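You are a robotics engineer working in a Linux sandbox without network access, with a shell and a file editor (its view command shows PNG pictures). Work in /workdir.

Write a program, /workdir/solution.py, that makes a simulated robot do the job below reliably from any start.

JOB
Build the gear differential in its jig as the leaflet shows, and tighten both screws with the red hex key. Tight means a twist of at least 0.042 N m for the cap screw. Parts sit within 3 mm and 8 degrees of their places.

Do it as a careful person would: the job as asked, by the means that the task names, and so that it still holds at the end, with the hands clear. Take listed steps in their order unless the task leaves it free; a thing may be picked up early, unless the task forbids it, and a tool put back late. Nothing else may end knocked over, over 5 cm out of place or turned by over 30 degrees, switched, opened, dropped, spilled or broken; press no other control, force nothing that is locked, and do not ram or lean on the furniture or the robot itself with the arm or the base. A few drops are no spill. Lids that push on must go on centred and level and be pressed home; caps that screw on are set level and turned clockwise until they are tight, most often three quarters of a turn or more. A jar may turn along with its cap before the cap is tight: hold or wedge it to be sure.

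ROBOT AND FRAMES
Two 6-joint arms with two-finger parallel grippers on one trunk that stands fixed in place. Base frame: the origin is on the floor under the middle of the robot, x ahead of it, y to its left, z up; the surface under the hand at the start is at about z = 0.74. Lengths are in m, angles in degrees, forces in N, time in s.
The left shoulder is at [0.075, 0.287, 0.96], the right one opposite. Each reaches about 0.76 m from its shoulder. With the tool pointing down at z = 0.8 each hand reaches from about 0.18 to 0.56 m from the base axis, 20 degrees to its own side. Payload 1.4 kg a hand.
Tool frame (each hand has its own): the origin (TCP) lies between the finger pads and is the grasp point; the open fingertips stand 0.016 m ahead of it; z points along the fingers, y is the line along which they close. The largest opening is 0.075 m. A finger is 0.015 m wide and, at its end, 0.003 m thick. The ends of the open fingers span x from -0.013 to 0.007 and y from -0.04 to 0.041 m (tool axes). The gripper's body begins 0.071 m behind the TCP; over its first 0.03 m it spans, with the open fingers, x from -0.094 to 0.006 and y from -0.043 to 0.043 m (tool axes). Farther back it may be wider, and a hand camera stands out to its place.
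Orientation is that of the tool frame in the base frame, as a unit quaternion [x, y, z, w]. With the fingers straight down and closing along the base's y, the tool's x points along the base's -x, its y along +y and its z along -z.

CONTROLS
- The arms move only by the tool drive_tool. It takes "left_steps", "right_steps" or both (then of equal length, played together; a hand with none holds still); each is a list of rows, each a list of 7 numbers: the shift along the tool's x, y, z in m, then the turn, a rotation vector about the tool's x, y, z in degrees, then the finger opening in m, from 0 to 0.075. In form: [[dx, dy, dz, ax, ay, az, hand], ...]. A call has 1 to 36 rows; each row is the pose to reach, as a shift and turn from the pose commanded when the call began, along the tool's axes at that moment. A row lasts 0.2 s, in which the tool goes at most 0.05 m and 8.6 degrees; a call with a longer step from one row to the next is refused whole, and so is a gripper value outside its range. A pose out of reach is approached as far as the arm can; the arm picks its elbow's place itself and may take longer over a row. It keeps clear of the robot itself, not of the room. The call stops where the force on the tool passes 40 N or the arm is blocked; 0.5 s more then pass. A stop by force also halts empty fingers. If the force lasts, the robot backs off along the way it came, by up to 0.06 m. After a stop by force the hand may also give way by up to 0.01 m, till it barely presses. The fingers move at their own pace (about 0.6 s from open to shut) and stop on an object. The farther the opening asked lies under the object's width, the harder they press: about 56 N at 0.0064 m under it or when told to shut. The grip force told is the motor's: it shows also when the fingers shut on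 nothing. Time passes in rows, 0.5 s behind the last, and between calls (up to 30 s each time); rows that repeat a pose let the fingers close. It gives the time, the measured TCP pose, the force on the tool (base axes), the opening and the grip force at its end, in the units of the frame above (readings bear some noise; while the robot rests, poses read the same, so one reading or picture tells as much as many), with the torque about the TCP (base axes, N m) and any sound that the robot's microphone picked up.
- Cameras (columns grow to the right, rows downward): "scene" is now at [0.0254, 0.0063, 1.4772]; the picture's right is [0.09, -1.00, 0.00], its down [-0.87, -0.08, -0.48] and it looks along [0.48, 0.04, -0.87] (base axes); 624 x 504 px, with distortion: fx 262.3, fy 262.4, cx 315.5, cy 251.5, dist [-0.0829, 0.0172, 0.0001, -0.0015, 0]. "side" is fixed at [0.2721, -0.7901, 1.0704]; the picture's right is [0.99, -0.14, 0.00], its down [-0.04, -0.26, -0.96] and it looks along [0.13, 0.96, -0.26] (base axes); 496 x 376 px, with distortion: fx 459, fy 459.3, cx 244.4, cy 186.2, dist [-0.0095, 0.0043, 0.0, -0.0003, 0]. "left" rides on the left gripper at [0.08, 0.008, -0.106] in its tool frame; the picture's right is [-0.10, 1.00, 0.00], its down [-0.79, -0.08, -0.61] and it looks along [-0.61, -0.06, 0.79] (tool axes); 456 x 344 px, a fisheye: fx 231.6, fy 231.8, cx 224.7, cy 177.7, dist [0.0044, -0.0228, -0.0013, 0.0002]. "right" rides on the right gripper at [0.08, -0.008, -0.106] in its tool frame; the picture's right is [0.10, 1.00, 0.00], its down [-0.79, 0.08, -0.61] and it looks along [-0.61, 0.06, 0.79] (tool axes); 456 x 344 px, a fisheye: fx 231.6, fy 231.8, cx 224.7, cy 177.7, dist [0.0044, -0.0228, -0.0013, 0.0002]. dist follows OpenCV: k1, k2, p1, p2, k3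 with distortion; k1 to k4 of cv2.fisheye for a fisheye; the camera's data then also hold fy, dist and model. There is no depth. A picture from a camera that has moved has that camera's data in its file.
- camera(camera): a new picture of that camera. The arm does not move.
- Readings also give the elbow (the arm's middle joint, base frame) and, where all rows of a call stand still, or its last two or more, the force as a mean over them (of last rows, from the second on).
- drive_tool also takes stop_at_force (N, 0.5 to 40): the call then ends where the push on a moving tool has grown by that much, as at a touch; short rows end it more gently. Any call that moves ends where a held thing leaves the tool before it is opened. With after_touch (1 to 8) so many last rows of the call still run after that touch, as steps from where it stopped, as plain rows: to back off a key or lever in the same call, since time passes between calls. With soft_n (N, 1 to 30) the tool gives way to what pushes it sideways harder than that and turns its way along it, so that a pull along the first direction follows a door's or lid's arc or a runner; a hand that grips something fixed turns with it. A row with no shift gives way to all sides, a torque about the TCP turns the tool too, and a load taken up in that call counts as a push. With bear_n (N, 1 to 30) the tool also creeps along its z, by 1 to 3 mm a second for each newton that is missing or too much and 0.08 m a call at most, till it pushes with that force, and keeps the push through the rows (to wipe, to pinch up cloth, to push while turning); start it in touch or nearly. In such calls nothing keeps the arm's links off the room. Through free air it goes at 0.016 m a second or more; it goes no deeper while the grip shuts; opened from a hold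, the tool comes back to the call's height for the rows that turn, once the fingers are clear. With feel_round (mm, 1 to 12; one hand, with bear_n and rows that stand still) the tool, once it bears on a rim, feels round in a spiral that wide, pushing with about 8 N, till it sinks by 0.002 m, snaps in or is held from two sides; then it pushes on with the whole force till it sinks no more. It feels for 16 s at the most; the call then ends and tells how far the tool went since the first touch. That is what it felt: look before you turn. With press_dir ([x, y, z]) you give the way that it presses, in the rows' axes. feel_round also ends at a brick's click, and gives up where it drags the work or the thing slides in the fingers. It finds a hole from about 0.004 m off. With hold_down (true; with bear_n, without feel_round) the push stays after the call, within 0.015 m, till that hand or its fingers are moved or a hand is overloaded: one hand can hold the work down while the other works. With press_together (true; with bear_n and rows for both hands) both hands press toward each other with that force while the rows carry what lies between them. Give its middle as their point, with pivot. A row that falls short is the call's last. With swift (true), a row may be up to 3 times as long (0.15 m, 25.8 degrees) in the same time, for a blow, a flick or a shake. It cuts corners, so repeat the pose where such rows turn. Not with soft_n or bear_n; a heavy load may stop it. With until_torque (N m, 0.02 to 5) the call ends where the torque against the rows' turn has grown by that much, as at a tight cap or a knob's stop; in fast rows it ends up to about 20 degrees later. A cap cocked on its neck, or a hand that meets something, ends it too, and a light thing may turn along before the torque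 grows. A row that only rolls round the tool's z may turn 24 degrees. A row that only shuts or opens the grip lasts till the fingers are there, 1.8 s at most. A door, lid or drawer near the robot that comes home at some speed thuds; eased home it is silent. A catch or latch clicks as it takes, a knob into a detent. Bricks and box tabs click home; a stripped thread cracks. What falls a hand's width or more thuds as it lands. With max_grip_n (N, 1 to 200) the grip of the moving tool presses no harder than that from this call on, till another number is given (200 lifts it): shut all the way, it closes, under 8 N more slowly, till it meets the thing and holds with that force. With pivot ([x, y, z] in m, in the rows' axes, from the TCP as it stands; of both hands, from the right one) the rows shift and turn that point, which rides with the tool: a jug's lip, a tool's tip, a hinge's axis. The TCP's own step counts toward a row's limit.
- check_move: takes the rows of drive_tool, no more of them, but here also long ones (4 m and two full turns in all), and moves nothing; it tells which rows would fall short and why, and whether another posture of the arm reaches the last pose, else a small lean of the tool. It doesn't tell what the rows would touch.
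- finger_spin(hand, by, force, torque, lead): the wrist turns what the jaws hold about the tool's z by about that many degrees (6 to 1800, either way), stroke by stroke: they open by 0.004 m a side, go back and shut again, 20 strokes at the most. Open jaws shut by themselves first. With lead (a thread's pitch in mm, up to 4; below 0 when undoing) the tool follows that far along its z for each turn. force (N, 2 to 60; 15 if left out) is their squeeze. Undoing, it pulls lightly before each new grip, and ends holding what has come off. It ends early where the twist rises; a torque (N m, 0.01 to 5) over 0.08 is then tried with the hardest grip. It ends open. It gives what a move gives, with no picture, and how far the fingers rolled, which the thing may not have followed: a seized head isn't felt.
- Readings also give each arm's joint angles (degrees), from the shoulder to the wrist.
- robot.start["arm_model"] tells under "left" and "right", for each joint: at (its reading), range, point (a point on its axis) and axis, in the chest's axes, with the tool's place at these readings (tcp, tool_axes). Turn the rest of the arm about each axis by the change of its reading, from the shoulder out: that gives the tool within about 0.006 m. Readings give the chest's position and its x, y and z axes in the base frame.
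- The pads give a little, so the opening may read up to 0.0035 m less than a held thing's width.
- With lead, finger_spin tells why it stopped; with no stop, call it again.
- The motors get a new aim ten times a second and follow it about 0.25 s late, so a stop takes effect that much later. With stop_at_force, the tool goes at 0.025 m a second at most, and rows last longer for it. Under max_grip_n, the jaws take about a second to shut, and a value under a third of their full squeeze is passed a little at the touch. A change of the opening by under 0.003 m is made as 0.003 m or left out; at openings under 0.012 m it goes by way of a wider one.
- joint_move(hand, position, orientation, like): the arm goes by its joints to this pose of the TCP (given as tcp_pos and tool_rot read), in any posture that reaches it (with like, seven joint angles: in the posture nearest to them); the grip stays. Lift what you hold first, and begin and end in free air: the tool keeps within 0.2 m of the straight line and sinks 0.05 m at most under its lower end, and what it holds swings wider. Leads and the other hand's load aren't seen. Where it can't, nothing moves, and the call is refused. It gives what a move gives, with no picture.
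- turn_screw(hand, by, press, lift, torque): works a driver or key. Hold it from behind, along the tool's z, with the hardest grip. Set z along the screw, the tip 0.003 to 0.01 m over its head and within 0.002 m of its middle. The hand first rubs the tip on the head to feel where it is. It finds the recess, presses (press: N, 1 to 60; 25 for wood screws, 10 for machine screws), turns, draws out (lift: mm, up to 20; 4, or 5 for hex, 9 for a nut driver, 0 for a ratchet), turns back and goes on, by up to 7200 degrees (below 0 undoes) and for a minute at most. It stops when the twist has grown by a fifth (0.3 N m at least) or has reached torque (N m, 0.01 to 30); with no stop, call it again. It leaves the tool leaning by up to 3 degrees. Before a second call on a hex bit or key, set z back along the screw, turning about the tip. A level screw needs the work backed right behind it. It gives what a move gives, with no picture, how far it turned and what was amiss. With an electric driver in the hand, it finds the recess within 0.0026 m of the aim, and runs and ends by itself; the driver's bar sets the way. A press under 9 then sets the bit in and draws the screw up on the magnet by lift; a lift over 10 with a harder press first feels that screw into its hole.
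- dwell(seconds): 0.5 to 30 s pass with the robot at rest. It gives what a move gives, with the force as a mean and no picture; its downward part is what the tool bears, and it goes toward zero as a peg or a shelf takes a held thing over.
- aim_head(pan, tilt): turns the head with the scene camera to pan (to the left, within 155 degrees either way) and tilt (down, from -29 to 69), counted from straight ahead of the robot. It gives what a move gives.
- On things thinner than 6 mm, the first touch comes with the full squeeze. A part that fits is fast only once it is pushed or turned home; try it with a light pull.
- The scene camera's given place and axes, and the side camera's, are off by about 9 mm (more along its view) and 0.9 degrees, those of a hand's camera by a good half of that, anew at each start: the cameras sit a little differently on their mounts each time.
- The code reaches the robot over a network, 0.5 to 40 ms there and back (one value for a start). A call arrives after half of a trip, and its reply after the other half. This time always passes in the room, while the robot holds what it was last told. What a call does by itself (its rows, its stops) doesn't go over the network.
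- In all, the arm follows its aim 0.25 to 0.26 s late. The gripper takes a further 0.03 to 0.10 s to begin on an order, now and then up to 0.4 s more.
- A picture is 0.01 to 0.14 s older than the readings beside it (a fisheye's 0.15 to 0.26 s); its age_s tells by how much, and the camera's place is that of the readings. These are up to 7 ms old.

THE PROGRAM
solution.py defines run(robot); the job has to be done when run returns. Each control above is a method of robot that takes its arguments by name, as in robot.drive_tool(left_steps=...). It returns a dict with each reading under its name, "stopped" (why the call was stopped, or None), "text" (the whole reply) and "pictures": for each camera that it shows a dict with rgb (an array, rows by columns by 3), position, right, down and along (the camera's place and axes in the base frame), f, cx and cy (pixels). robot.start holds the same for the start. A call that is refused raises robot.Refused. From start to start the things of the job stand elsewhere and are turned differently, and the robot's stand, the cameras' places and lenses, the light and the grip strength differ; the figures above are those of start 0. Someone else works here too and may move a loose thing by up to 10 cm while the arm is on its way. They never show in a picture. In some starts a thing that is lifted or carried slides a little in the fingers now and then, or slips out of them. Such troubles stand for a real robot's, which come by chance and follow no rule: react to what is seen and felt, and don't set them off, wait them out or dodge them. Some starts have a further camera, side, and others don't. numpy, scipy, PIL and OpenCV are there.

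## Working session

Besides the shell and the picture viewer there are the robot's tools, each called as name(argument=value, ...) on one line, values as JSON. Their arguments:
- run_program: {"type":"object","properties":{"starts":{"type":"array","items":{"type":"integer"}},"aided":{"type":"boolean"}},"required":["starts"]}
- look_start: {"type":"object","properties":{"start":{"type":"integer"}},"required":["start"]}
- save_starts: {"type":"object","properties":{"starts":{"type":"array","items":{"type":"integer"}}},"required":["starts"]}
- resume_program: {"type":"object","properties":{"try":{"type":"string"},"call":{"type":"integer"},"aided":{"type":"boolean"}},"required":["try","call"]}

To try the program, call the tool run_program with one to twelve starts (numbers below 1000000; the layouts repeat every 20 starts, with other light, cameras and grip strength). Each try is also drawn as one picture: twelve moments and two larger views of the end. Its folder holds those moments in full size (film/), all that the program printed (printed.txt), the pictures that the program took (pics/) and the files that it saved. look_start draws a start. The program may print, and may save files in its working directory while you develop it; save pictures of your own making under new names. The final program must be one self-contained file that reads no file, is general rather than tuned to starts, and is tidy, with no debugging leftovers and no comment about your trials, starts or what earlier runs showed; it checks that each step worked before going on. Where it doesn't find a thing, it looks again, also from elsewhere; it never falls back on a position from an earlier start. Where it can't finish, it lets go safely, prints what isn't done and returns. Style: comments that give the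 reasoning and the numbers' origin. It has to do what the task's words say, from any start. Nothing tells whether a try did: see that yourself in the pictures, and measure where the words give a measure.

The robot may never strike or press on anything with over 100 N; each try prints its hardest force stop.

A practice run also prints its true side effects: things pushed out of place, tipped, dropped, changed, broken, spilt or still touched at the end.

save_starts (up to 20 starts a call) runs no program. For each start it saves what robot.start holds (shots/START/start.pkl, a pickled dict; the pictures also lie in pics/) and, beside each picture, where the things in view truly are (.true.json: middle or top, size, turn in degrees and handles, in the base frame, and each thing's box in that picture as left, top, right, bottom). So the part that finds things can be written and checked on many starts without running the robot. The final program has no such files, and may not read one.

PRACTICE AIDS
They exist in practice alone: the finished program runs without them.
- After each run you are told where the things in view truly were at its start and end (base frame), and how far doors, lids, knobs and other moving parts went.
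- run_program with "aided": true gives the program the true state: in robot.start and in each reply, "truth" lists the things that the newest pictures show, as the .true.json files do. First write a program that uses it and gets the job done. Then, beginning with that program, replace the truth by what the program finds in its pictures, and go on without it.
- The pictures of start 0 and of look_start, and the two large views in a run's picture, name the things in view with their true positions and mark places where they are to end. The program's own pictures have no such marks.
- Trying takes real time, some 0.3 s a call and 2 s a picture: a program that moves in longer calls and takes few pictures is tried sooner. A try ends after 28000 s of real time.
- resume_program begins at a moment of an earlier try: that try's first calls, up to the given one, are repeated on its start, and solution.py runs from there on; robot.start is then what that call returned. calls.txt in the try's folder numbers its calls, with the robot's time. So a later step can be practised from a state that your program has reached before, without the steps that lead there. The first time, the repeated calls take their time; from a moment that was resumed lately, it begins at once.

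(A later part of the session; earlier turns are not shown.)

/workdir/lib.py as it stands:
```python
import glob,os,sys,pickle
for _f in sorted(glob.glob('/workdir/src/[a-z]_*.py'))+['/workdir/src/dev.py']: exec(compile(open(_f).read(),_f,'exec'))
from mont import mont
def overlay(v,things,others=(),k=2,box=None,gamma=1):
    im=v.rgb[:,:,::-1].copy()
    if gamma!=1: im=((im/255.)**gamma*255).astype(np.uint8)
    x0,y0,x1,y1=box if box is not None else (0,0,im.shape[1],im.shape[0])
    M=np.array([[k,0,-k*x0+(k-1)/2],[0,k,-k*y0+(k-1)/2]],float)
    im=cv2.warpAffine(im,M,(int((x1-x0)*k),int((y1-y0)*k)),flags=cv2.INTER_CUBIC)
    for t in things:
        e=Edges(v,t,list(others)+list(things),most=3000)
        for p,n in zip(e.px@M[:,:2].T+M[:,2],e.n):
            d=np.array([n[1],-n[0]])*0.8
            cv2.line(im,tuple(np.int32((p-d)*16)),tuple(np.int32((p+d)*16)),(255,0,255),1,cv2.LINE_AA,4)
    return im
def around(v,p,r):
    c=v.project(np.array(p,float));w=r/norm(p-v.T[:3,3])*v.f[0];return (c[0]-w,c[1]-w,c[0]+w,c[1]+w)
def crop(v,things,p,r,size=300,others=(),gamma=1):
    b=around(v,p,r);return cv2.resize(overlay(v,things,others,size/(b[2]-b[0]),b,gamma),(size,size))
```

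View /workdir/view/a.png

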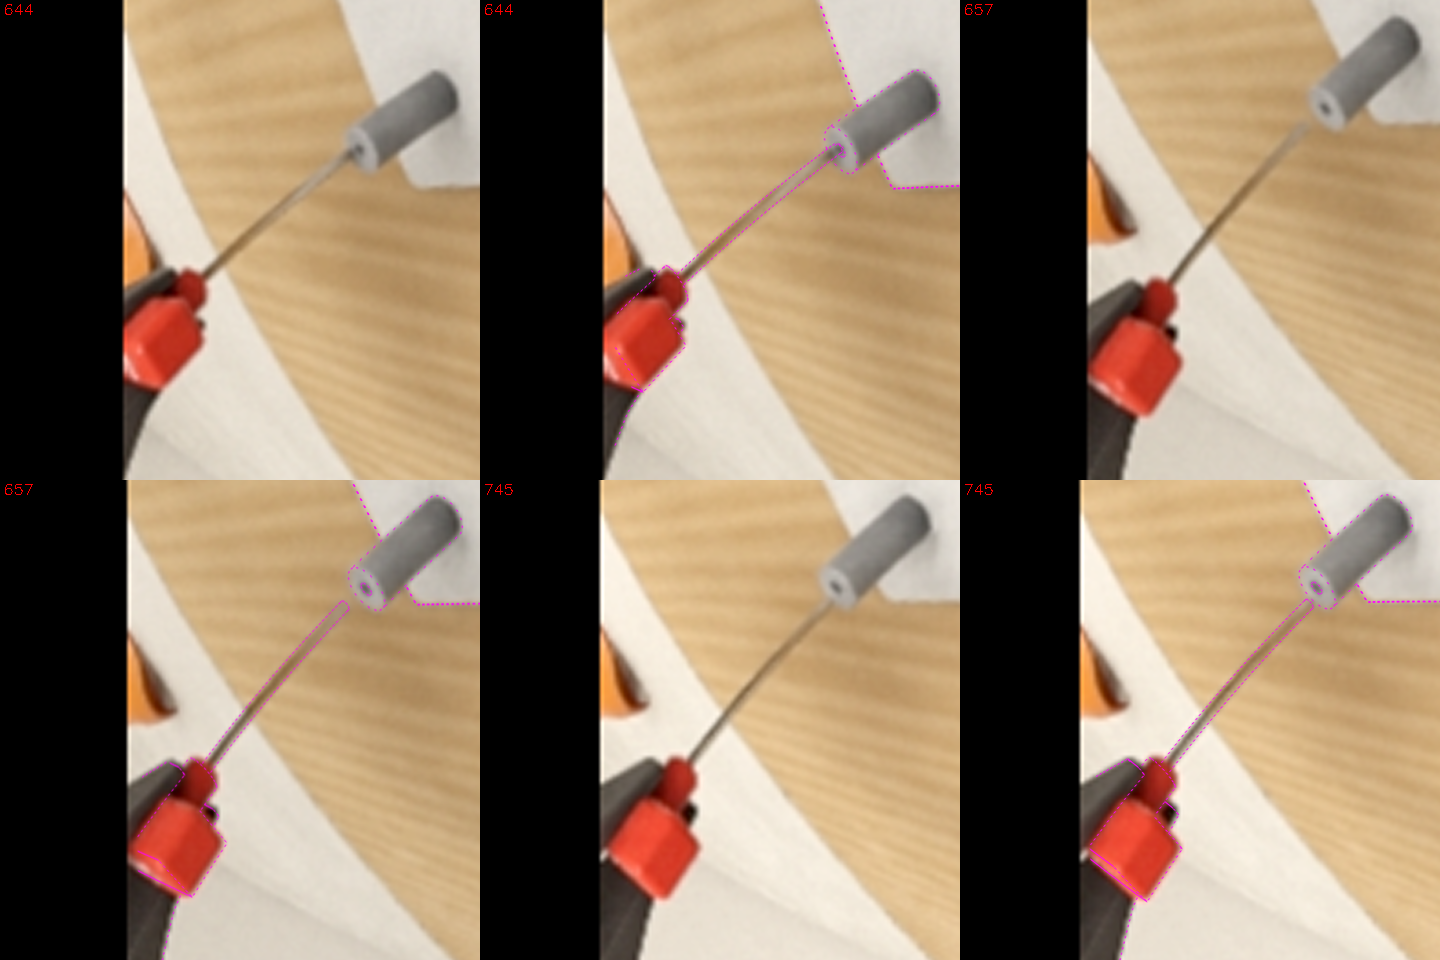

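```bash
cd /workdir; python3 show.py 038_start122 639 642 649 654 666 746 -r 0 -s 340 -c 3
```

```text
[639, 642, 649, 654, 666, 746]
```

View /workdir/view/a.png

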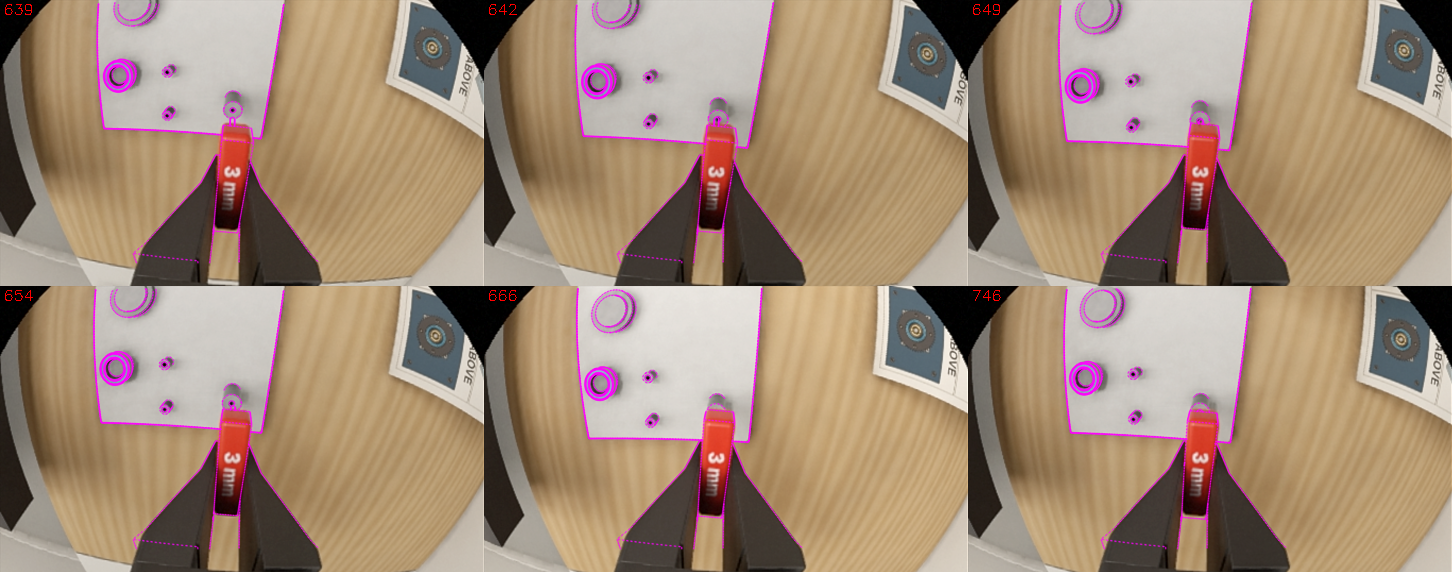

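```bash
cd /workdir; cat src/h_find.py; sed -n 1,40p src/a_base.py
```

```text
# ---------------------------------------------------------------------------- finding things

def tones(rgb):
    """Log brightness, red over green and green over blue: shade shifts mostly the first."""
    c = np.log(np.maximum(np.asarray(rgb, np.float32), 0) + 12)
    return np.stack([c[..., 1], c[..., 0] - c[..., 1], c[..., 1] - c[..., 2]], -1)


def within(polygon, xy, margin):
    """Whether points lie inside a convex polygon by at least the margin."""
    inward = unit(np.roll(polygon, 1, 0) - polygon)[:, ::-1] * [1, -1]
    inward *= np.sign((polygon.mean(0) - polygon[0]) @ inward[0])
    return np.all([(xy - p) @ n > margin for p, n in zip(polygon, inward)], 0)


def furniture(view):
    """From a picture of the whole table: its outline, the jig and boards, and the leaflet as an obstacle."""
    step, corner = 0.002, np.array([0.05, -0.9])
    xy = corner + step * np.stack(np.indices((550, 900)), -1)
    px = view.project(np.concatenate([xy, np.full(xy.shape[:2] + (1,), TABLE + 0.008)], -1))
    light, red, yellow = np.moveaxis(tones(view.sample(px)) - tones(WOOD) * [1, 0, 0], -1, 0)
    wood = (light > -0.7) & (red > 0.07) & (red < 0.3) & (yellow > 0.18) & (yellow < 0.6) & view.usable(px)
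    wood = cv2.morphologyEx(wood.astype(np.uint8), cv2.MORPH_OPEN, np.ones((5, 5)))
    _, labels, stats, _ = cv2.connectedComponentsWithStats(wood)
    if len(stats) < 2:
        raise Trouble("the table is not in view")
    hull = cv2.convexHull(cv2.findNonZero(np.isin(labels, 1 + np.flatnonzero(stats[1:, 4] > 0.2 * stats[1:, 4].max())).astype(np.uint8)))
    table = cv2.fillConvexPoly(np.zeros_like(wood), hull, 1) > 0
    white = table & (light > -0.35) & (np.abs(red) < 0.08) & (yellow < 0.16)
    blue = table & (red < -0.1) & (yellow < 0)

    def rectangle(mask, kind, least):
        """The place, within 45 degrees of square, where the kind's outline has most of `mask` in it and least round it."""
        half, best = SHAPES[kind].hi[:2], (least, None)
        grid = step * (np.stack(np.indices((141, 141)), -1) - 70)
        for yaw in np.arange(-44, 45, 2) * RAD:
            out = (np.abs(grid @ rz(yaw)[:2, :2]) - half).max(-1)
            inner, outer = (out < 0) & (out > -0.025), (out > 0) & (out < 0.015)
            match = cv2.filter2D(mask.astype(np.float32), -1, inner / inner.sum() - outer / outer.sum())
            if match.max() > best[0]:
                best = match.max(), frame([*xy.reshape(-1, 2)[match.argmax()], TABLE], rz(yaw))
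        if best[1] is None:
            raise Trouble(f"no {kind} in view")
        return best[1], (np.abs((xy - best[1][:2, 3]) @ best[1][:2, :2]) - half).max(-1) < 0.02

    marks, boards = [Thing("jig", SHAPES["jig"], rectangle(blue, "jig", 0.3)[0])], []
    for _ in range(2):
        T, covered = rectangle(white & (xy[..., 0] < marks[0].T[0, 3] + 0.16), "gear board", 0.45)
        white &= ~covered
        # The green gasket and the blue bearing tell the flange board.
        boards.append(((covered & (red < -0.15)).sum(), T))
    marks += [Thing(name, SHAPES[name], T) for name, (_, T) in zip(MARKS[1:], sorted(boards, key=lambda b: b[0]))]
    for thing in marks:
        fit_thing(thing, [view], [], spread([3, 3, 0.01], [0.01, 0.01, 2]), (2, 2))
    print("marks", [((t.T[:2, 3] * 1e3).round(1), round(rotvec(t.T)[2] / RAD, 1)) for t in marks])  #dev

    # The leaflet is the large white patch that is left; its foot is the patch's longest edge that faces the robot.
    sheet = cv2.morphologyEx(white.astype(np.uint8), cv2.MORPH_OPEN, np.ones((3, 3)))
    _, labels, stats, _ = cv2.connectedComponentsWithStats(sheet)
    walls = []
    if len(stats) > 1 and stats[1:, 4].max() * step ** 2 > 0.01:
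        ring = cv2.convexHull(cv2.findNonZero((labels == 1 + stats[1:, 4].argmax()).astype(np.uint8)))
        ring = corner + step * cv2.approxPolyDP(ring, 4, True)[:, 0, ::-1]
        a, b = max(((a, b) for a, b in zip(ring, np.roll(ring, 1, 0)) if (a + b)[0] / 2 < ring[:, 0].mean()),
                   key=lambda edge: abs(edge[0][1] - edge[1][1]))
        half = max(norm(b - a) / MM / 2, 210) + 10
        # It stands 270 mm high and leans back by some 27 degrees; the block is a little steeper.
        block = Block("white", [(x, y, z) for z, front in ((0, -5), (280, 110)) for x, y in
                                ((front, -half), (220, -half), (220, half), (front, half))])
        walls = [Thing("leaflet", Shape([block], 20), frame([*(a + b) / 2, TABLE], rz(math.atan((a - b)[0] / (b - a)[1]))))]
    return corner + step * hull[:, 0, ::-1], marks, walls


def level(view, boards):
    """Corrects the camera's height, which is told too roughly for the scale, by the boards' known size."""
    for board in boards:
        ray, cov = board.centre() - view.T[:3, 3], spread(2, [0.3, 0.3, 1])
        cov[:3, :3] += np.outer(ray, ray) * 0.04 ** 2
        fit_thing(board, [view], [], cov, (3, 2, 2))
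    view.T = lifted(view.T, TABLE - np.mean([board.T[2, 3] for board in boards]))


# Ranges of the three tones, brightness counted from the wood's, that each colour takes in light and shade.
HUES = dict(orange=((-9, 9), (0.36, 9), (0.55, 9)), glare=((-0.2, 9), (0.1, 0.4), (0.3, 9)), red=((-9, 9), (0.7, 9), (-9, 0.5)),
            gold=((-1.2, 9), (0.1, 0.4), (0.5, 9)), brass=((-1.6, 9), (0.05, 0.45), (0.22, 9)),
            green=((-9, 9), (-9, -0.25), (0.05, 9)), cyan=((-9, 9), (-9, -0.18), (-9, 0.05)),
            grey=((-1.3, 9), (-0.08, 0.08), (-0.12, 0.15)), dark=((-9, -0.7), (-0.15, 0.2), (-0.2, 0.28)))
# Each kind's colours, the telling one first; the kinds that are easiest to tell come first.
LOOKS = {"key": ("red", "grey"), "case": ("orange", "glare"), "gasket": ("green",), "bearing": ("cyan", "grey"),
         "ring": ("dark", "grey"), "cross": ("gold", "brass", "dark", "grey"), "sun": ("grey", "dark"),
         "cup": ("brass",), "screw": ("dark", "grey")}


class Clues:
    """What a view shows that the table and the known things don't explain."""

    def __init__(self, view, marks, others, table):
        self.view, self.cache, free, eye = view, {}, view.free > 0, view.T[:3, 3]
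        self.rays = view.rays(np.stack(np.indices(free.shape)[::-1], -1)).astype(np.float32)
        painted, depth, which = np.zeros(view.rgb.shape, np.float32), np.zeros(free.shape), np.full(free.shape, 99)
        depth[free], painted[free], which[free] = trace(marks + others + view.own, eye, self.rays[free])
        window, bright = np.ones((5, 5)), tones(WOOD) * np.float32([1, 0, 0])
        self.valid = cv2.erode((which < len(marks)).astype(np.float32), window)
        self.tones, due = tones(view.smooth(0.6)) - bright, tones(painted) - bright
        beyond = ~within(table, eye[:2] + depth[..., None] * self.rays[..., :2], 0.015)
        flats = [(np.abs(painted - PAINT[paint]) < 1).all(-1) & ~beyond for paint in ("wood", "white", "blue")]
        # The arm's shadow and the lens's falloff change slowly across the picture, so they are taken out.
        seen = self.tones.copy()
        for flat in flats:
            plain = flat & (self.valid > 0) & (np.abs(self.tones - due) < [0.9, 0.12, 0.25]).all(-1)
            sums = cv2.GaussianBlur(np.dstack([(self.tones - due) * plain[..., None], plain]).astype(np.float32), (0, 0), 14)
            seen[flat] -= (sums[..., :3] / (sums[..., 3:] + 0.01))[flat]
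        # The fixtures' walls may show any grey, the jig's also its blue, and the room any grey or brown.
        rough, low, high = sum(flats) == 0, due.copy(), due.copy()
        low[rough], high[rough] = (-9, -0.03, -0.05), (9, 0.05, 0.1)
        low[rough & (which == 0)], high[beyond] = (-9, -0.6, -0.5), (9, 0.3, 0.6)
        off = seen - seen.clip(cv2.erode(low, window), cv2.dilate(high, window))
        # Wood in a thing's shadow is darker and yellower.
        shade = flats[0] * off[..., 0].clip(-0.9, 0)
        off -= shade[..., None] * np.float32([0.7, -0.04, -0.2])
        self.odd = 1 - np.exp(-((off / [0.22, 0.12, 0.2]) ** 2).sum(-1) ** 2).astype(np.float32)
        tint = off / np.float32([0.25, 0.05, 0.1])
        self.tint = (tint / np.sqrt(1 + (tint ** 2).sum(-1, keepdims=True))).astype(np.float32)
        self.telling = 1 - 0.8 * cv2.dilate(rough.astype(np.float32), window)

    def hide(self, thing):
        mask = np.zeros(self.valid.shape, np.uint8)
        cv2.fillConvexPoly(mask, cv2.convexHull(self.view.project(apply(thing.T, thing.shape.skin)).astype(np.int32)), 1)
        near = mask > 0
        mask[near] = trace([thing], self.view.T[:3, 3], self.rays[near])[2] >= 0
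        self.valid[cv2.dilate(mask, np.ones((7, 7))) > 0] = 0

    def evidence(self, hues):
        """For each pixel from -1, surely not, to 1, surely a thing of these colours."""
        if hues not in self.cache:
            fits = 0
            for low, high in (np.float32(HUES[hue]).T for hue in hues):
                off = (self.tones - self.tones.clip(low, high)) / np.float32([0.2, 0.06, 0.1])
                fits = np.maximum(fits, np.exp(-(off ** 2).sum(-1)))
            self.cache = {hues: self.odd * (1.3 * fits - 0.3) - (1 - self.odd) * (1 - fits + 0.4 * fits * self.telling)}
        return self.valid * self.cache[hues]

    def at(self, picture, pts):
        px = self.view.project(pts).astype(np.float32)
        return cv2.remap(picture, px.reshape(-1, px.shape[-2], 2), None, cv2.INTER_LINEAR).reshape(px.shape[:-1] + picture.shape[2:])


# How many times a kind looks nearly the same in one turn about its axis (0: from all sides), and in how many
# of those it truly is the same.
FOLDS = {"case": (0, 2), "sun": (0, 0), "cross": (4, 4), "gasket": (0, 4), "ring": (0, 4), "bearing": (0, 0),
         "cup": (0, 2), "screw": (0, 0), "key": (2, 2)}
REVERSIBLE = ("cross", "gasket")


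def attitudes(folds, most):
    """Orientations about 15 degrees apart, tilted by up to `most` degrees."""
    found = []
    for tilt in np.arange(0, most + 1, 15) * RAD:
        for way in np.linspace(0, 2 * math.pi, max(1, round(24 * math.sin(tilt))), endpoint=False):
            found += [rz(way) @ ry(tilt) @ rz(spin * RAD - way) for spin in (range(0, 360 // folds, 15) if folds else (0,))]
    return np.array(found)


def across(ray):
    """Two axes square to a ray that points down."""
    side = unit(np.cross(ray, X))
    return np.array([side, np.cross(unit(ray), side)])


def unlikely(thing):
    """By how much a slightly tilted pose has to fit better than a level one. The key can't lean in its holder."""
    return (0.3 if thing.name == "key" else 0.08) * (math.cos(30 * RAD) < abs(thing.T[2, 2]) < math.cos(1.5 * RAD))


class Finder:
    """Finds loose parts in views whose cameras are known: by colour, then by silhouette, then by edges."""

    def __init__(self, views, marks, others, table, near=(0.45, 0), reach=0.62):
        self.known = marks + others
        self.clues = [Clues(view, marks, others, table) for view in views]
        x, y = (np.arange(c - reach, c + reach, 0.003) for c in near[:2])
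        self.floor = np.stack(np.meshgrid(x[(x > 0.1) & (x < 0.78)], y, [TABLE], indexing="ij"), -1)[:, :, 0]
        self.open = within(table, self.floor[..., :2], 0.01)

    def spots(self, kind, count):
        """The places where most views agree on a patch of the kind's telling colour and size."""
        shape, votes = SHAPES[kind], []
        size = min(shape.hi[1], 0.014)
        maps = []
        for clue in self.clues:
            seen, blur = clue.evidence(LOOKS[kind][:1]).clip(0), max(1, 0.6 * size * clue.view.f[0] / 0.25)
            maps.append(cv2.GaussianBlur(seen, (0, 0), blur) - 0.8 * cv2.GaussianBlur(seen, (0, 0), 4 * blur))
        heights = np.r_[0.006, 0.015, shape.skin[:, 2].mean() + np.array([0, 0.008, 0.016])]
        for height in heights:
            total, weight = 0, 0.5
            for clue, picture in zip(self.clues, maps):
                pts = self.floor + height * Z
                near = np.minimum(1, (0.27 / norm(pts - clue.view.T[:3, 3], axis=-1)) ** 3)
                seen, valid = np.moveaxis(clue.at(np.dstack([picture, clue.valid]), pts), -1, 0)
                total, weight = total + near * seen, weight + near * valid
            votes.append(total / weight * self.open)
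        level, votes, found = np.argmax(votes, 0), np.max(votes, 0), []
        while len(found) < count and votes.max() > 0.03:
            i = np.unravel_index(votes.argmax(), votes.shape)
            found.append(self.floor[i] + heights[level[i]] * Z)
            print("   spot", kind, (found[-1] * 1e3).round(0), votes.max().round(2))  #dev
            votes[norm(self.floor - self.floor[i], axis=-1) < shape.radius + 0.003] = 0
        return found

    def witnesses(self, point, radius):
        """Up to five clues that show the point well, from sides as different as may be."""
        ball = point + radius * np.r_[np.eye(3), -np.eye(3), [[0, 0, 0]]]
        pool = [(clue.at(clue.valid, ball).mean() * 0.25 / norm(clue.view.T[:3, 3] - point), clue) for clue in self.clues]
        chosen = []
        while pool and len(chosen) < 5:
            def worth(entry):
                ways = [unit(clue.view.T[:3, 3] - point) for clue in [entry[1]] + chosen]
                return entry[0] * min([1] + [0.3 + 2 * norm(way - ways[0]) for way in ways[1:]])
            best = max(pool, key=worth)
            if worth(best) < 0.2:
                break
            pool.remove(best)
            chosen.append(best[1])
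        return chosen

    def poses(self, kind, point, clues):
        """Poses near `point`, the best first, by how well their silhouettes and dark patches match the clues."""
        shape, turns = SHAPES[kind], attitudes(FOLDS[kind][0], 180 if kind in ("sun", "screw") else 105)
        anchor = shape.skin.mean(0)
        cell = min(0.0032, norm(shape.skin - anchor, axis=1).max() / 11.4)
        grains = np.stack(np.meshgrid(*[np.arange(lo, hi + cell / 2, 0.6 * cell) for lo, hi in zip(shape.lo, shape.hi)]), -1).reshape(-1, 3)
        grains = grains[(np.abs(shape.distance(grains) + 0.5 * cell) < 0.6 * cell) & (norm(grains - anchor, axis=1) < 12.4 * cell)]
        light, grains = tones(shape.colour)[np.abs([p.distance(grains) for p in shape.pieces]).argmin(0), 0], grains - anchor
        reach = math.ceil((0.006 + 0.4 * shape.radius) / cell)
        # Whatever its attitude, a part rests on the table, a board or a stand: 0 to 20 mm up.
        shifts = np.stack(np.meshgrid(*[np.arange(-reach, reach + 1) * cell] * 2, np.arange(0, 0.0201, max(0.002, cell))), -1).reshape(-1, 3)
        rests = np.c_[np.tile(point[:2], (len(turns), 1)), TABLE - (turns[:, 2] @ (shape.skin - anchor).T).min(1)]
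        total, area = np.zeros((len(turns), len(shifts)), np.float32), 0
        for clue in clues:
            eye = clue.view.T[:3, 3]
            ray, axes, span = unit(point - eye), across(point - eye), 3 * reach + 12
            pts = point + cell * (np.stack(np.indices((2 * span + 1,) * 2), -1) - span) @ axes
            seen, bright = clue.at(clue.evidence(LOOKS[kind]), pts), clue.at(clue.tones[..., 0].copy(), pts)
            bright = seen.clip(0) * (bright - (bright * seen.clip(0)).sum() / (seen.clip(0).sum() + 1e-6)).clip(-1, 1)
            windows = np.lib.stride_tricks.sliding_window_view(np.dstack([seen, bright]), (25, 25), (0, 1)).reshape(-1, 1250)
            masks = np.zeros((len(turns), 2, 625), np.float32)
            for mask, R in zip(masks, turns):
                order = np.argsort(-grains @ (ray @ R))
                cells = np.rint(grains[order] @ (axes @ R / cell).T + 12).astype(int) @ [25, 1]
                mask[0, cells], mask[1, cells] = 1, light[order]
                mask[1] -= mask[0] * mask[1].sum() / mask[0].sum()
            weight, seen_as = norm(point - eye) ** -2, np.r_[axes * norm(point - eye) / cell, [ray]]
            offsets = seen_as @ shifts.T
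            for row, rest, match in zip(total, rests, masks.reshape(-1, 1250) @ windows.T):
                places = offsets + (seen_as @ (rest - eye))[:, None]
                u, v = (places[:2] / places[2] + 3 * reach + 0.5).astype(int).clip(0, 6 * reach)
                row += weight * match[u * (6 * reach + 1) + v]
            area += weight * masks[:, 0].sum(1).mean()
        best = total.max(1) / area
        best += 0.25 - max(0.1, best.max())
        while best.max() > 0:
            # Most parts stand level, so that is tried first.
            i = (best + (np.abs(turns[:, 2, 2]) > 0.999) * (best > 0)).argmax()
            yield frame(rests[i] + shifts[total[i].argmax()], turns[i]) @ frame(-anchor)
            ways = turns[:, :, 2] @ turns[i][:, 2]
            best[(np.abs(ways) if kind in REVERSIBLE else ways) > (0.98 if abs(turns[i, 2, 2]) > 0.999 else 0.93)] = 0

    def lying_cup(self, point, clues):
        """The cup's pose if it lies near `point`.

        Brass mirrors what is round it and has no one colour, but each colour on its mantle runs the mantle's whole
        length, unless the slot breaks it.
        """
        shape, rng = SHAPES["cup"], np.random.default_rng(0)
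        radius, sines, lengths = shape.hi[0], np.linspace(-0.9, 0.9, 10)[:, None], np.linspace(-10, 10, 9)[:, None] * MM

        def stripes(tries):
            axes, total = np.c_[np.cos(tries[:, 3]), np.sin(tries[:, 3]), 0 * tries[:, 3]][:, None], 0
            for clue in clues:
                side = unit(np.cross(axes, clue.view.T[:3, 3] - point))
                girth = tries[:, None, :3] + radius * (sines * side + np.sqrt(1 - sines ** 2) * np.cross(side, axes))
                tint = clue.at(clue.tint * clue.valid[..., None], girth[:, :, None] + lengths * axes[:, None])
                total = total + norm(tint.mean(2), axis=-1).mean(1) / norm(clue.view.T[:3, 3] - point)
            return total

        best = np.array([[*point[:2], TABLE + radius + floor, angle] for floor in (0, 7.8 * MM) for angle in np.arange(8) * math.pi / 8])
        for size, count in ((6, 3000), (3, 800), (1.5, 400), (0.7, 300), (0.3, 200)):
            tries = best[rng.integers(len(best), size=count)] + size * np.array([MM, MM, 0, 2.5 * RAD]) * rng.standard_normal((count, 4))
            best = tries[np.argsort(-stripes(tries))[:12]]
        T = frame(best[0, :3], rz(best[0, 3]) @ ry(90 * RAD))
        spins = np.arange(0, 360, 10) * RAD
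        normals, breaks = np.c_[np.cos(spins), np.sin(spins), 0 * spins], np.zeros((2, len(spins)))
        mantle = apply(T, radius * normals[:, None] + np.array([-7.5, -6, -4.5, -1, 0, 1, 4.5, 6, 7.5])[:, None] * MM * Z)
        for clue in clues:
            facing = (normals @ T[:3, :3].T @ unit(clue.view.T[:3, 3] - point) - 0.35).clip(0, 0.3) * clue.at(clue.valid, mantle).min(1)
            thirds = clue.at(clue.tones / np.float32([1, 0.5, 0.8]), mantle).reshape(-1, 3, 3, 3).mean(2)
            breaks += facing * np.minimum(norm(thirds[:, ::2] - thirds[:, 1:2], axis=-1), 0.6).T ** 2
        breaks = breaks[:, :18] + breaks[:, 18:]
        breaks = breaks + np.roll(breaks, 1, 1) + np.roll(breaks, -1, 1)
        end, spin = np.unravel_index(breaks.argmax(), breaks.shape)
        self.dbg = breaks.max(1).round(3)  #dev
        print("     lying cup", self.dbg, round(best[0, 3] / RAD), end)  #dev
        return T @ frame(R=rz(spins[spin]) @ rx(math.pi * (1 - end))) @ frame(-shape.mid)

    def refine(self, thing, views):
        """Fits a part's edges. Returns the share of them that shows, and the covariance of its pose."""
        rough, true = FOLDS[thing.name]
        fit_thing(thing, views, self.known, spread(2, 6), (3, 3, 2))
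        if true and not rough:
            spins = [thing.at(thing.T @ frame(R=rz(a * RAD))) for a in range(0, 360 // true, 9)]
            scores = np.array([agreement([Edges(view, t, self.known, 200) for view in views]) for t in spins])
            peaks = np.argsort(-scores * (scores >= np.maximum(np.roll(scores, 1), np.roll(scores, -1))))[:3]
            thing.T = max((spins[i] for i in peaks), key=lambda t: fit_thing(t, views, self.known, spread(2, 5), (3, 2))[0]).T
        score, cov = fit_thing(thing, views, self.known, spread(2, 5), (2, 2))
        # A part that stands level is known better than pictures can tell.
        slant = np.cross(thing.T[:3, 2], Z) * np.sign(thing.T[2, 2])
        if norm(slant) < 20 * RAD:
            level = thing.at(nudge(thing.T @ frame(thing.shape.mid), np.r_[0, 0, 0, slant]) @ frame(-thing.shape.mid))
            fit = fit_thing(level, views, self.known, spread(2, [0.3, 0.3, 3]), (3, 2, 2))
            if fit[0] > score - unlikely(thing) - 0.02:
                thing.T, (score, cov) = level.T, fit
        if thing.name in REVERSIBLE and thing.T[2, 2] < 0:
            thing.T = thing.T @ frame(2 * thing.shape.mid, rx(math.pi))
        return score, cov

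    def cover(self, thing, clues):
        """The evidence within a part's silhouette, less the like evidence just outside it, as a share of its
        area, and how many views' worth of that area is not hidden."""
        grid, total, area, shown = 1.3 * thing.shape.radius * (np.stack(np.indices((61, 61)), -1) / 30 - 1), 0, 1e-9, 0
        for clue in clues:
            eye = clue.view.T[:3, 3]
            pts = thing.centre() + grid @ across(thing.centre() - eye)
            inside = (trace([thing], eye, unit(pts - eye).reshape(-1, 3))[2] >= 0).reshape(61, 61)
            rim = (cv2.dilate(inside.astype(np.uint8), np.ones((9, 9))) > 0) & ~inside
            seen, weight = clue.at(clue.evidence(LOOKS[thing.name]), pts), norm(thing.centre() - eye) ** -2
            total += weight * (seen[inside].sum() - seen[rim].clip(0).sum())
            valid = clue.at(clue.valid, pts)[inside].sum()
            area, shown = area + weight * (valid + 0.1 * inside.sum()), shown + valid / (inside.sum() + 1)
        return total / area, shown

    def merit(self, thing, score, clues):
        """How well a part, of whose edges the share `score` shows, is borne out: 0.7 to 1.2 for true ones."""
        # It has to rest on something, without sinking into anything.
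        rest = min([lowest(thing) - TABLE] + [apart(thing, other) for other in self.known])
        cover, shown = self.cover(thing, clues)
        print("     pose %.2f %.2f" % (cover, score), len(clues), round(shown, 1), (thing.centre() * 1e3).round(1), "tilt %.0f" % (math.acos(thing.T[2, 2]) / RAD), "rest %.1f" % (rest * 1e3))  #dev
        return ((score + 0.4 * cover) * min(1, 0.5 + 0.2 * shown) - unlikely(thing)
                - 0.04 * max(0, rest / MM - 2) - 0.08 * max(0, -rest / MM - 1.5))

    def identify(self, kind, point, guesses=()):
        """The part of a kind that best fits what is seen at `point`, in a list, as (merit, part, covariance)."""
        clues, fits = self.witnesses(point, SHAPES[kind].hi[1]), []
        if len(clues) < 2:
            return []
        for T in itertools.chain(guesses, itertools.islice(self.poses(kind, point, clues), 8)):
            if len(fits) >= 4 and max(fit[0] for fit in fits) > 0.75:
                break
            thing = Thing(kind, SHAPES[kind], T)
            score, cov = self.refine(thing, [clue.view for clue in clues])
            fits.append((self.merit(thing, score, clues), thing, cov))
        if kind == "cup":
            # A lying cup's edges are faint, so it falls short of a standing one's merit by about 0.3.
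            thing = Thing(kind, SHAPES[kind], self.lying_cup(point, clues))
            score = agreement([Edges(clue.view, thing, self.known) for clue in clues])
            fits = [fit for fit in fits if fit[1].T[2, 2] > 0.7]
            fits.append((self.merit(thing, score, clues) + 0.3, thing, spread([0.7, 0.7, 0.2], [0.5, 0.5, 1.5])))
        return sorted(fits, key=lambda fit: -fit[0])[:1]

    def find(self, kind, count, earlier=None):
        """Up to `count` parts of a kind, each as (merit, part, covariance); `earlier` is one as it was last seen."""
        def best(fits, least):
            kept = []
            for merit, thing, cov in sorted(fits, key=lambda fit: -fit[0]):
                if merit > least and all(norm(thing.centre() - other.centre()) > 1.2 * thing.shape.hi[1]
                                         and apart(thing, other) > -0.003 for _, other, _ in kept):
                    kept.append((merit, thing, cov))
            return kept[:count]

        found = self.identify(kind, apply(earlier.T, earlier.shape.skin.mean(0)), [earlier.T]) if earlier else []
        for point in self.spots(kind, 2 if earlier else 9):
            sure = [thing for _, thing, _ in best(found, 0.8)]
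            if len(sure) < count and all(norm(thing.centre() - point) > thing.shape.radius for thing in sure):
                found += self.identify(kind, point)
        chosen = best(found, 0.6 if kind == "screw" else 0.45)
        for _, thing, _ in chosen:
            self.known = self.known + [Thing(f"{kind} {len(self.known)}", thing.shape, thing.T)]
            for clue in self.clues:
                clue.hide(thing)
        return chosen
import collections
import copy
import itertools
import math

import numpy as np
import cv2
from scipy.ndimage import gaussian_filter
from scipy.spatial.transform import Rotation

RAD = math.pi / 180
X, Y, Z = np.eye(3)
norm = np.linalg.norm


def unit(v):
    v = np.asarray(v, float)
    return v / (norm(v, axis=-1, keepdims=True) + 1e-12)


def rot(v):
    """Rotation matrix of a rotation vector in radians."""
    return cv2.Rodrigues(np.asarray(v, float))[0]


def rotvec(R):
    return Rotation.from_matrix(R[:3, :3]).as_rotvec()


def frame(p=(0, 0, 0), R=None):
    T = np.eye(4)
    T[:3, 3] = p
    if R is not None:
        T[:3, :3] = R
    return T


def inv(T):
    return frame(-T[:3, :3].T @ T[:3, 3], T[:3, :3].T)
```

```bash
cd /workdir; cat t45.py; echo ------; cat t46.py; echo -----; cat lib.py | head -40; grep -n "askew\|THING first screw\|look.*screw\|no grip\|pose " runs/038_start130/out.txt | tail -50 | cut -c1-170
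```

```text
import glob,re
for f in sorted(glob.glob('runs/03[67]*/out.txt')):
    ids=[];stock=False
    for l in open(f):
        if 'CHECKPOINT stock' in l: stock=True;ids=[]
        m=re.match(r' look (\d+)',l)
        if m: ids.append(int(m[1]))
        if l.startswith(('plan','===')) or 'trying again' in l or 'set down' in l: ids=[]
        if 'THING' in l and 'found' in l:
            m=re.search(r'tilt (\d+).*tilt (\d+)',l)
            if 'BAD' in l or m and abs(int(m[1])-int(m[2]))>3: print(f[5:-8],ids[-5:] if stock else 'stock',re.sub(' +',' ',l.strip()[6:]))
------
# replays the close-view searches of runs 036/037:  python3 t46.py PART/OF [run:id filter...] [-v]
import lib
from lib import *
import re,builtins,time
G=lib.__dict__;verbose='-v' in sys.argv
G['print']=builtins.print if verbose else lambda *a,**k:None
G['dev_thing']=lambda *a:None
def cases():
    for f in sorted(glob.glob('runs/03[6-9]*/out.txt')+glob.glob('runs/04*/out.txt')):
        ids=[];stock=False
        for l in open(f):
            if 'CHECKPOINT stock' in l: stock=True;ids=[]
            m=re.match(r' look (\d+) .*',l)
            if m: ids.append(int(m[1]))
            if l.startswith(('plan','===')) or 'trying again' in l or 'set down' in l: ids=[]
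            m=re.match(r'  THING (.*) found (\S+) \[(.*?)\] tilt (\d+) yaw \S+ \| truth \[(.*?)\] tilt (\d+) yaw (\S+)',l)
            if m and stock and len(ids)>=2:
                d=np.array(m[5].split(),float)
                yield f[5:-8],ids,m[1],float(m[2]),(np.array(m[3].split(),float)+d)/1e3,int(m[6]),norm(d),int(m[4])
            if m: ids=[]
part,of=map(int,sys.argv[1].split('/'));flt=[a for a in sys.argv[2:] if a!='-v'];cell=None
for n,(run,ids,name,merit,true,tilt,err,tilt0) in enumerate(cases()):
    if n%of!=part or flt and not any(a=='%s:%d'%(run[9:],ids[-1]) or a==name.replace(' ','_') for a in flt): continue
    if not cell or cell.run!=run:
        cell=dev_load('runs/%s/cp_stock.pkl'%run);cell.run=run;cell.first=dict(cell.sightings);cell.robot=type('R',(),{'truth':cell.seen_truth})
    V=[dev_load('runs/%s/v/%04d.pkl'%(run,i)) for i in ids[-5:] if os.path.exists('runs/%s/v/%04d.pkl'%(run,i))]
    V=[v for v in V if name in v[2] and v[0].steady]
    if len(V)<2: continue
    cell.things.clear();cell.things.update({t.name:t for t in V[-1][1]});cell.world.grips={}
    thing=cell.things[name];point=thing.centre();views=[v[0] for v in V];off=dev_off(cell)
    if norm(apply(off,point)-true)>.03: continue
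    e0=norm(apply(off,point)-true)*1e3
    older=[v for v in cell.first.get(name,()) if v.usable(v.project(point))] if name in cell.first and norm(cell.last_seen[name]-point)<.01 else []
    views+=sorted(older,key=lambda v:norm(v.T[:3,3]-point))[:2];ls=dict(cell.last_seen)
    t0=time.time();m=cell.seek([name],views,point,.018).get(name,0);t=cell.things[name];cell.last_seen=ls
    e=norm(apply(off,t.centre())-true)*1e3;tl=math.acos(np.clip(t.T[2,2],-1,1))/RAD
    builtins.print('%s:%d %s prior %.1f | was %.2f e%.1f t%d | now %.2f e%.1f t%.0f | true t%d %.0fs'%(run[9:],ids[-1],name,e0,merit,err,tilt0,m,e,tl,tilt,time.time()-t0),'BAD'*int(e>3.2 or abs(tl-tilt)>5),'wasbad'*int(err>3.2 or abs(tilt0-tilt)>5),flush=True)
-----
import glob,os,sys,pickle
for _f in sorted(glob.glob('/workdir/src/[a-z]_*.py'))+['/workdir/src/dev.py']: exec(compile(open(_f).read(),_f,'exec'))
from mont import mont
def overlay(v,things,others=(),k=2,box=None,gamma=1):
    im=v.rgb[:,:,::-1].copy()
    if gamma!=1: im=((im/255.)**gamma*255).astype(np.uint8)
    x0,y0,x1,y1=box if box is not None else (0,0,im.shape[1],im.shape[0])
    M=np.array([[k,0,-k*x0+(k-1)/2],[0,k,-k*y0+(k-1)/2]],float)
    im=cv2.warpAffine(im,M,(int((x1-x0)*k),int((y1-y0)*k)),flags=cv2.INTER_CUBIC)
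    for t in things:
        e=Edges(v,t,list(others)+list(things),most=3000)
        for p,n in zip(e.px@M[:,:2].T+M[:,2],e.n):
            d=np.array([n[1],-n[0]])*0.8
            cv2.line(im,tuple(np.int32((p-d)*16)),tuple(np.int32((p+d)*16)),(255,0,255),1,cv2.LINE_AA,4)
    return im
def around(v,p,r):
    c=v.project(np.array(p,float));w=r/norm(p-v.T[:3,3])*v.f[0];return (c[0]-w,c[1]-w,c[0]+w,c[1]+w)
def crop(v,things,p,r,size=300,others=(),gamma=1):
    b=around(v,p,r);return cv2.resize(overlay(v,things,others,size/(b[2]-b[0]),b,gamma),(size,size))
466: look 191 right flange board 0.93|jig 0.85|first screw 0.95 [ 0.5  0.2 -0.8  0.2 -0.1 -0. ] v0.8 m0 
467:     pose 0.43 0.97 5 5.0 [ 378.5 -301.3  747.8] tilt 0 rest -1.2
468:     pose 0.43 0.97 5 5.0 [ 378.5 -301.3  747.8] tilt 0 rest -1.2
469:     pose 0.07 0.50 5 5.0 [ 378.5 -302.5  751.9] tilt 180 rest 2.9
470:     pose 0.43 0.97 5 5.0 [ 378.5 -301.3  747.8] tilt 0 rest -1.2
473:  THING first screw found 1.15 [ 378.6 -295.7  747.8] tilt 0 yaw -1 | truth [ 0.4 -0.3  1.2] tilt 0 yaw 40
475: look 193 right flange board 0.91|jig 0.79|gear board 0.96|first screw 0.93 [ 0.6  0.7 -1.  -0.1  0.  -0. ] v1.1 m0 
476: look 195 right flange board 0.90|jig 0.72|gear board 0.94|first screw 0.83 [ 0.  -0.1  0.4 -0.2  0.1  0. ] v0.8 m1 
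478: look 197 right flange board 0.90|jig 0.84|gear board 0.82|first screw 0.67 [ 0.1 -0.2  0.1 -0.   0.   0. ] v0.7 m1 
480: look 206 right flange board 0.90|jig 0.88|gear board 0.85|first screw 0.61 [-0.2 -0.4  0.5 -0.2 -0.1  0. ] v0.8 m1 
483: look 208 right flange board 0.90|jig 0.88|gear board 0.86|first screw 0.76 [-0.3 -0.1  0.6  0.1  0.1 -0. ] v1.1 m0 
491: look 217 left gear board 0.95|jig 0.64|flange board 0.89|first screw 0.65 [ 0.7 -0.5 -0.5  0.2 -0.5  0. ] v2.6 m1 
503: look 234 left gear board 0.93|jig 0.65|flange board 0.89|first screw 0.53 [ 0.7  0.1 -1.2 -0.   0.1  0. ] v2.6 m1 
524: look 264 left gear board 0.93|jig 0.69|flange board 0.90|first screw 0.52 [ 0.5  0.7 -1.  -0.1  0.1  0. ] v2.7 m1 
542: look 288 left gear board 0.94|jig 0.67|flange board 0.91|first screw 0.57 [ 0.8 -1.1 -0.2  1.2 -0.1  0. ] v2.7 m1 
545:the first screw sits askew in the fingers, and the arm would have to stretch too far; trying again
566: look 301 left jig 0.83|flange board 0.90|ring 0.81|case 0.82|first screw 0.43 [ 1.3  3.3 -1.2 -2.6 -1.3  0.2] v4.0 m4 
567: look 303 left gear board 0.91|flange board 0.89|jig 0.85|ring 0.66|case 0.67|first screw 0.56 [ -0.5  -0.1   2.9 -14.8  -1.    1.8] v2.0 m11 
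568: look 305 left gear board 0.79|jig 0.77|flange board 0.88|ring 0.76|case 0.62|first screw 0.09 [-0.   0.2  0.2  0.2 -0.2  0. ] v1.0 m0 
569:     pose -0.41 0.46 3 3.0 [249.2  19.8 746.1] tilt 21 rest -2.9
570:     pose 0.27 0.66 3 3.0 [252.  27. 751.] tilt 159 rest 1.5
571:     pose 0.17 0.68 3 3.0 [250.7  25.1 749. ] tilt 139 rest 0.2
572:     pose 0.07 0.52 3 3.0 [251.8  27.3 751.5] tilt 33 rest 3.1
574:     pose 0.28 0.64 3 3.0 [252.2  27.1 750.9] tilt 160 rest 1.4
575:     pose -0.20 0.32 3 3.0 [252.8  28.1 750.9] tilt 10 rest 1.7
576:     pose 0.25 0.68 3 3.0 [251.6  26.5 751.3] tilt 154 rest 1.8
577:     pose 0.07 0.52 3 3.0 [251.8  27.4 751.7] tilt 33 rest 3.3
578:     pose 0.08 0.54 3 3.0 [254.1  27.6 745.8] tilt 25 rest -3.1
579:     pose 0.02 0.51 3 3.0 [252.9  30.8 751.9] tilt 151 rest 2.5
580:     pose 0.14 0.76 3 3.0 [250.5  23.7 747.3] tilt 128 rest -0.7
581:  THING first screw found 0.82 [256.9  31.7 747.3] tilt 128 yaw -127 | truth [ 0.1 -1.7 -4.3] tilt 83 yaw 120 BAD
582:no grip on the first screw; trying again
583: look 308 left jig 0.87|flange board 0.91|ring 0.74|case 0.91|first screw 0.81 [-0.2  0.  -0.2  0.4  0.7  1.9] v1.1 m2 
584: look 310 left gear board 0.90|flange board 0.88|jig 0.86|ring 0.62|case 0.83|first screw 0.87 [ 1.2 -0.1 -1.5  0.  -0.8 -0.7] v0.9 m2 
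585: look 312 left gear board 0.85|jig 0.85|flange board 0.88|ring 0.76|case 0.73|first screw 0.87 [ 0.5 -0.9 -2.7 -0.5  0.  -0.5] v0.7 m2 
586:     pose 0.15 0.79 5 5.0 [250.5  23.7 747.3] tilt 128 rest -0.7
587:     pose 0.27 0.68 5 5.0 [251.5  26.8 751.4] tilt 155 rest 2.0
588:     pose -0.36 0.24 5 5.0 [253.2  29.  753.6] tilt 0 rest 4.6
589:     pose 0.17 0.76 5 5.0 [250.5  24.3 748.3] tilt 133 rest -0.1
592:  THING first screw found 0.85 [256.8  31.7 747.3] tilt 128 yaw -126 | truth [ 0.2 -1.7 -4.3] tilt 83 yaw 120 BAD
593:no grip on the first screw; trying again
594: look 315 left jig 0.84|flange board 0.91|ring 0.76|case 0.91|first screw 0.70 [ 0.   0.  -0.3  0.4  0.4  0.9] v1.1 m1 
595: look 317 left gear board 0.91|flange board 0.89|jig 0.87|ring 0.79|case 0.65|first screw 0.86 [ 0.9 -0.2 -1.2  0.4 -0.8 -0.3] v0.9 m1 
596: look 319 left gear board 0.86|jig 0.84|flange board 0.88|ring 0.73|case 0.71|first screw 0.92 [ 0.5 -0.6 -2.3 -0.4 -0.2 -0.4] v0.7 m2 
597:     pose 0.14 0.78 5 5.0 [250.5  23.6 747.1] tilt 126 rest -0.7
598:     pose 0.29 0.66 5 5.0 [252.4  27.8 751.4] tilt 163 rest 1.9
599:     pose -0.36 0.24 5 5.0 [253.3  29.2 753.5] tilt 0 rest 4.5
600:     pose 0.15 0.77 5 5.0 [250.5  24.  747.7] tilt 131 rest -0.5
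603:  THING first screw found 0.84 [256.9  31.6 747.1] tilt 126 yaw -125 | truth [ 0.1 -1.6 -4.1] tilt 83 yaw 120 BAD
604:Stopped, as no grip on the first screw. Not done: first screw, first screw tight, key drop, key back
```

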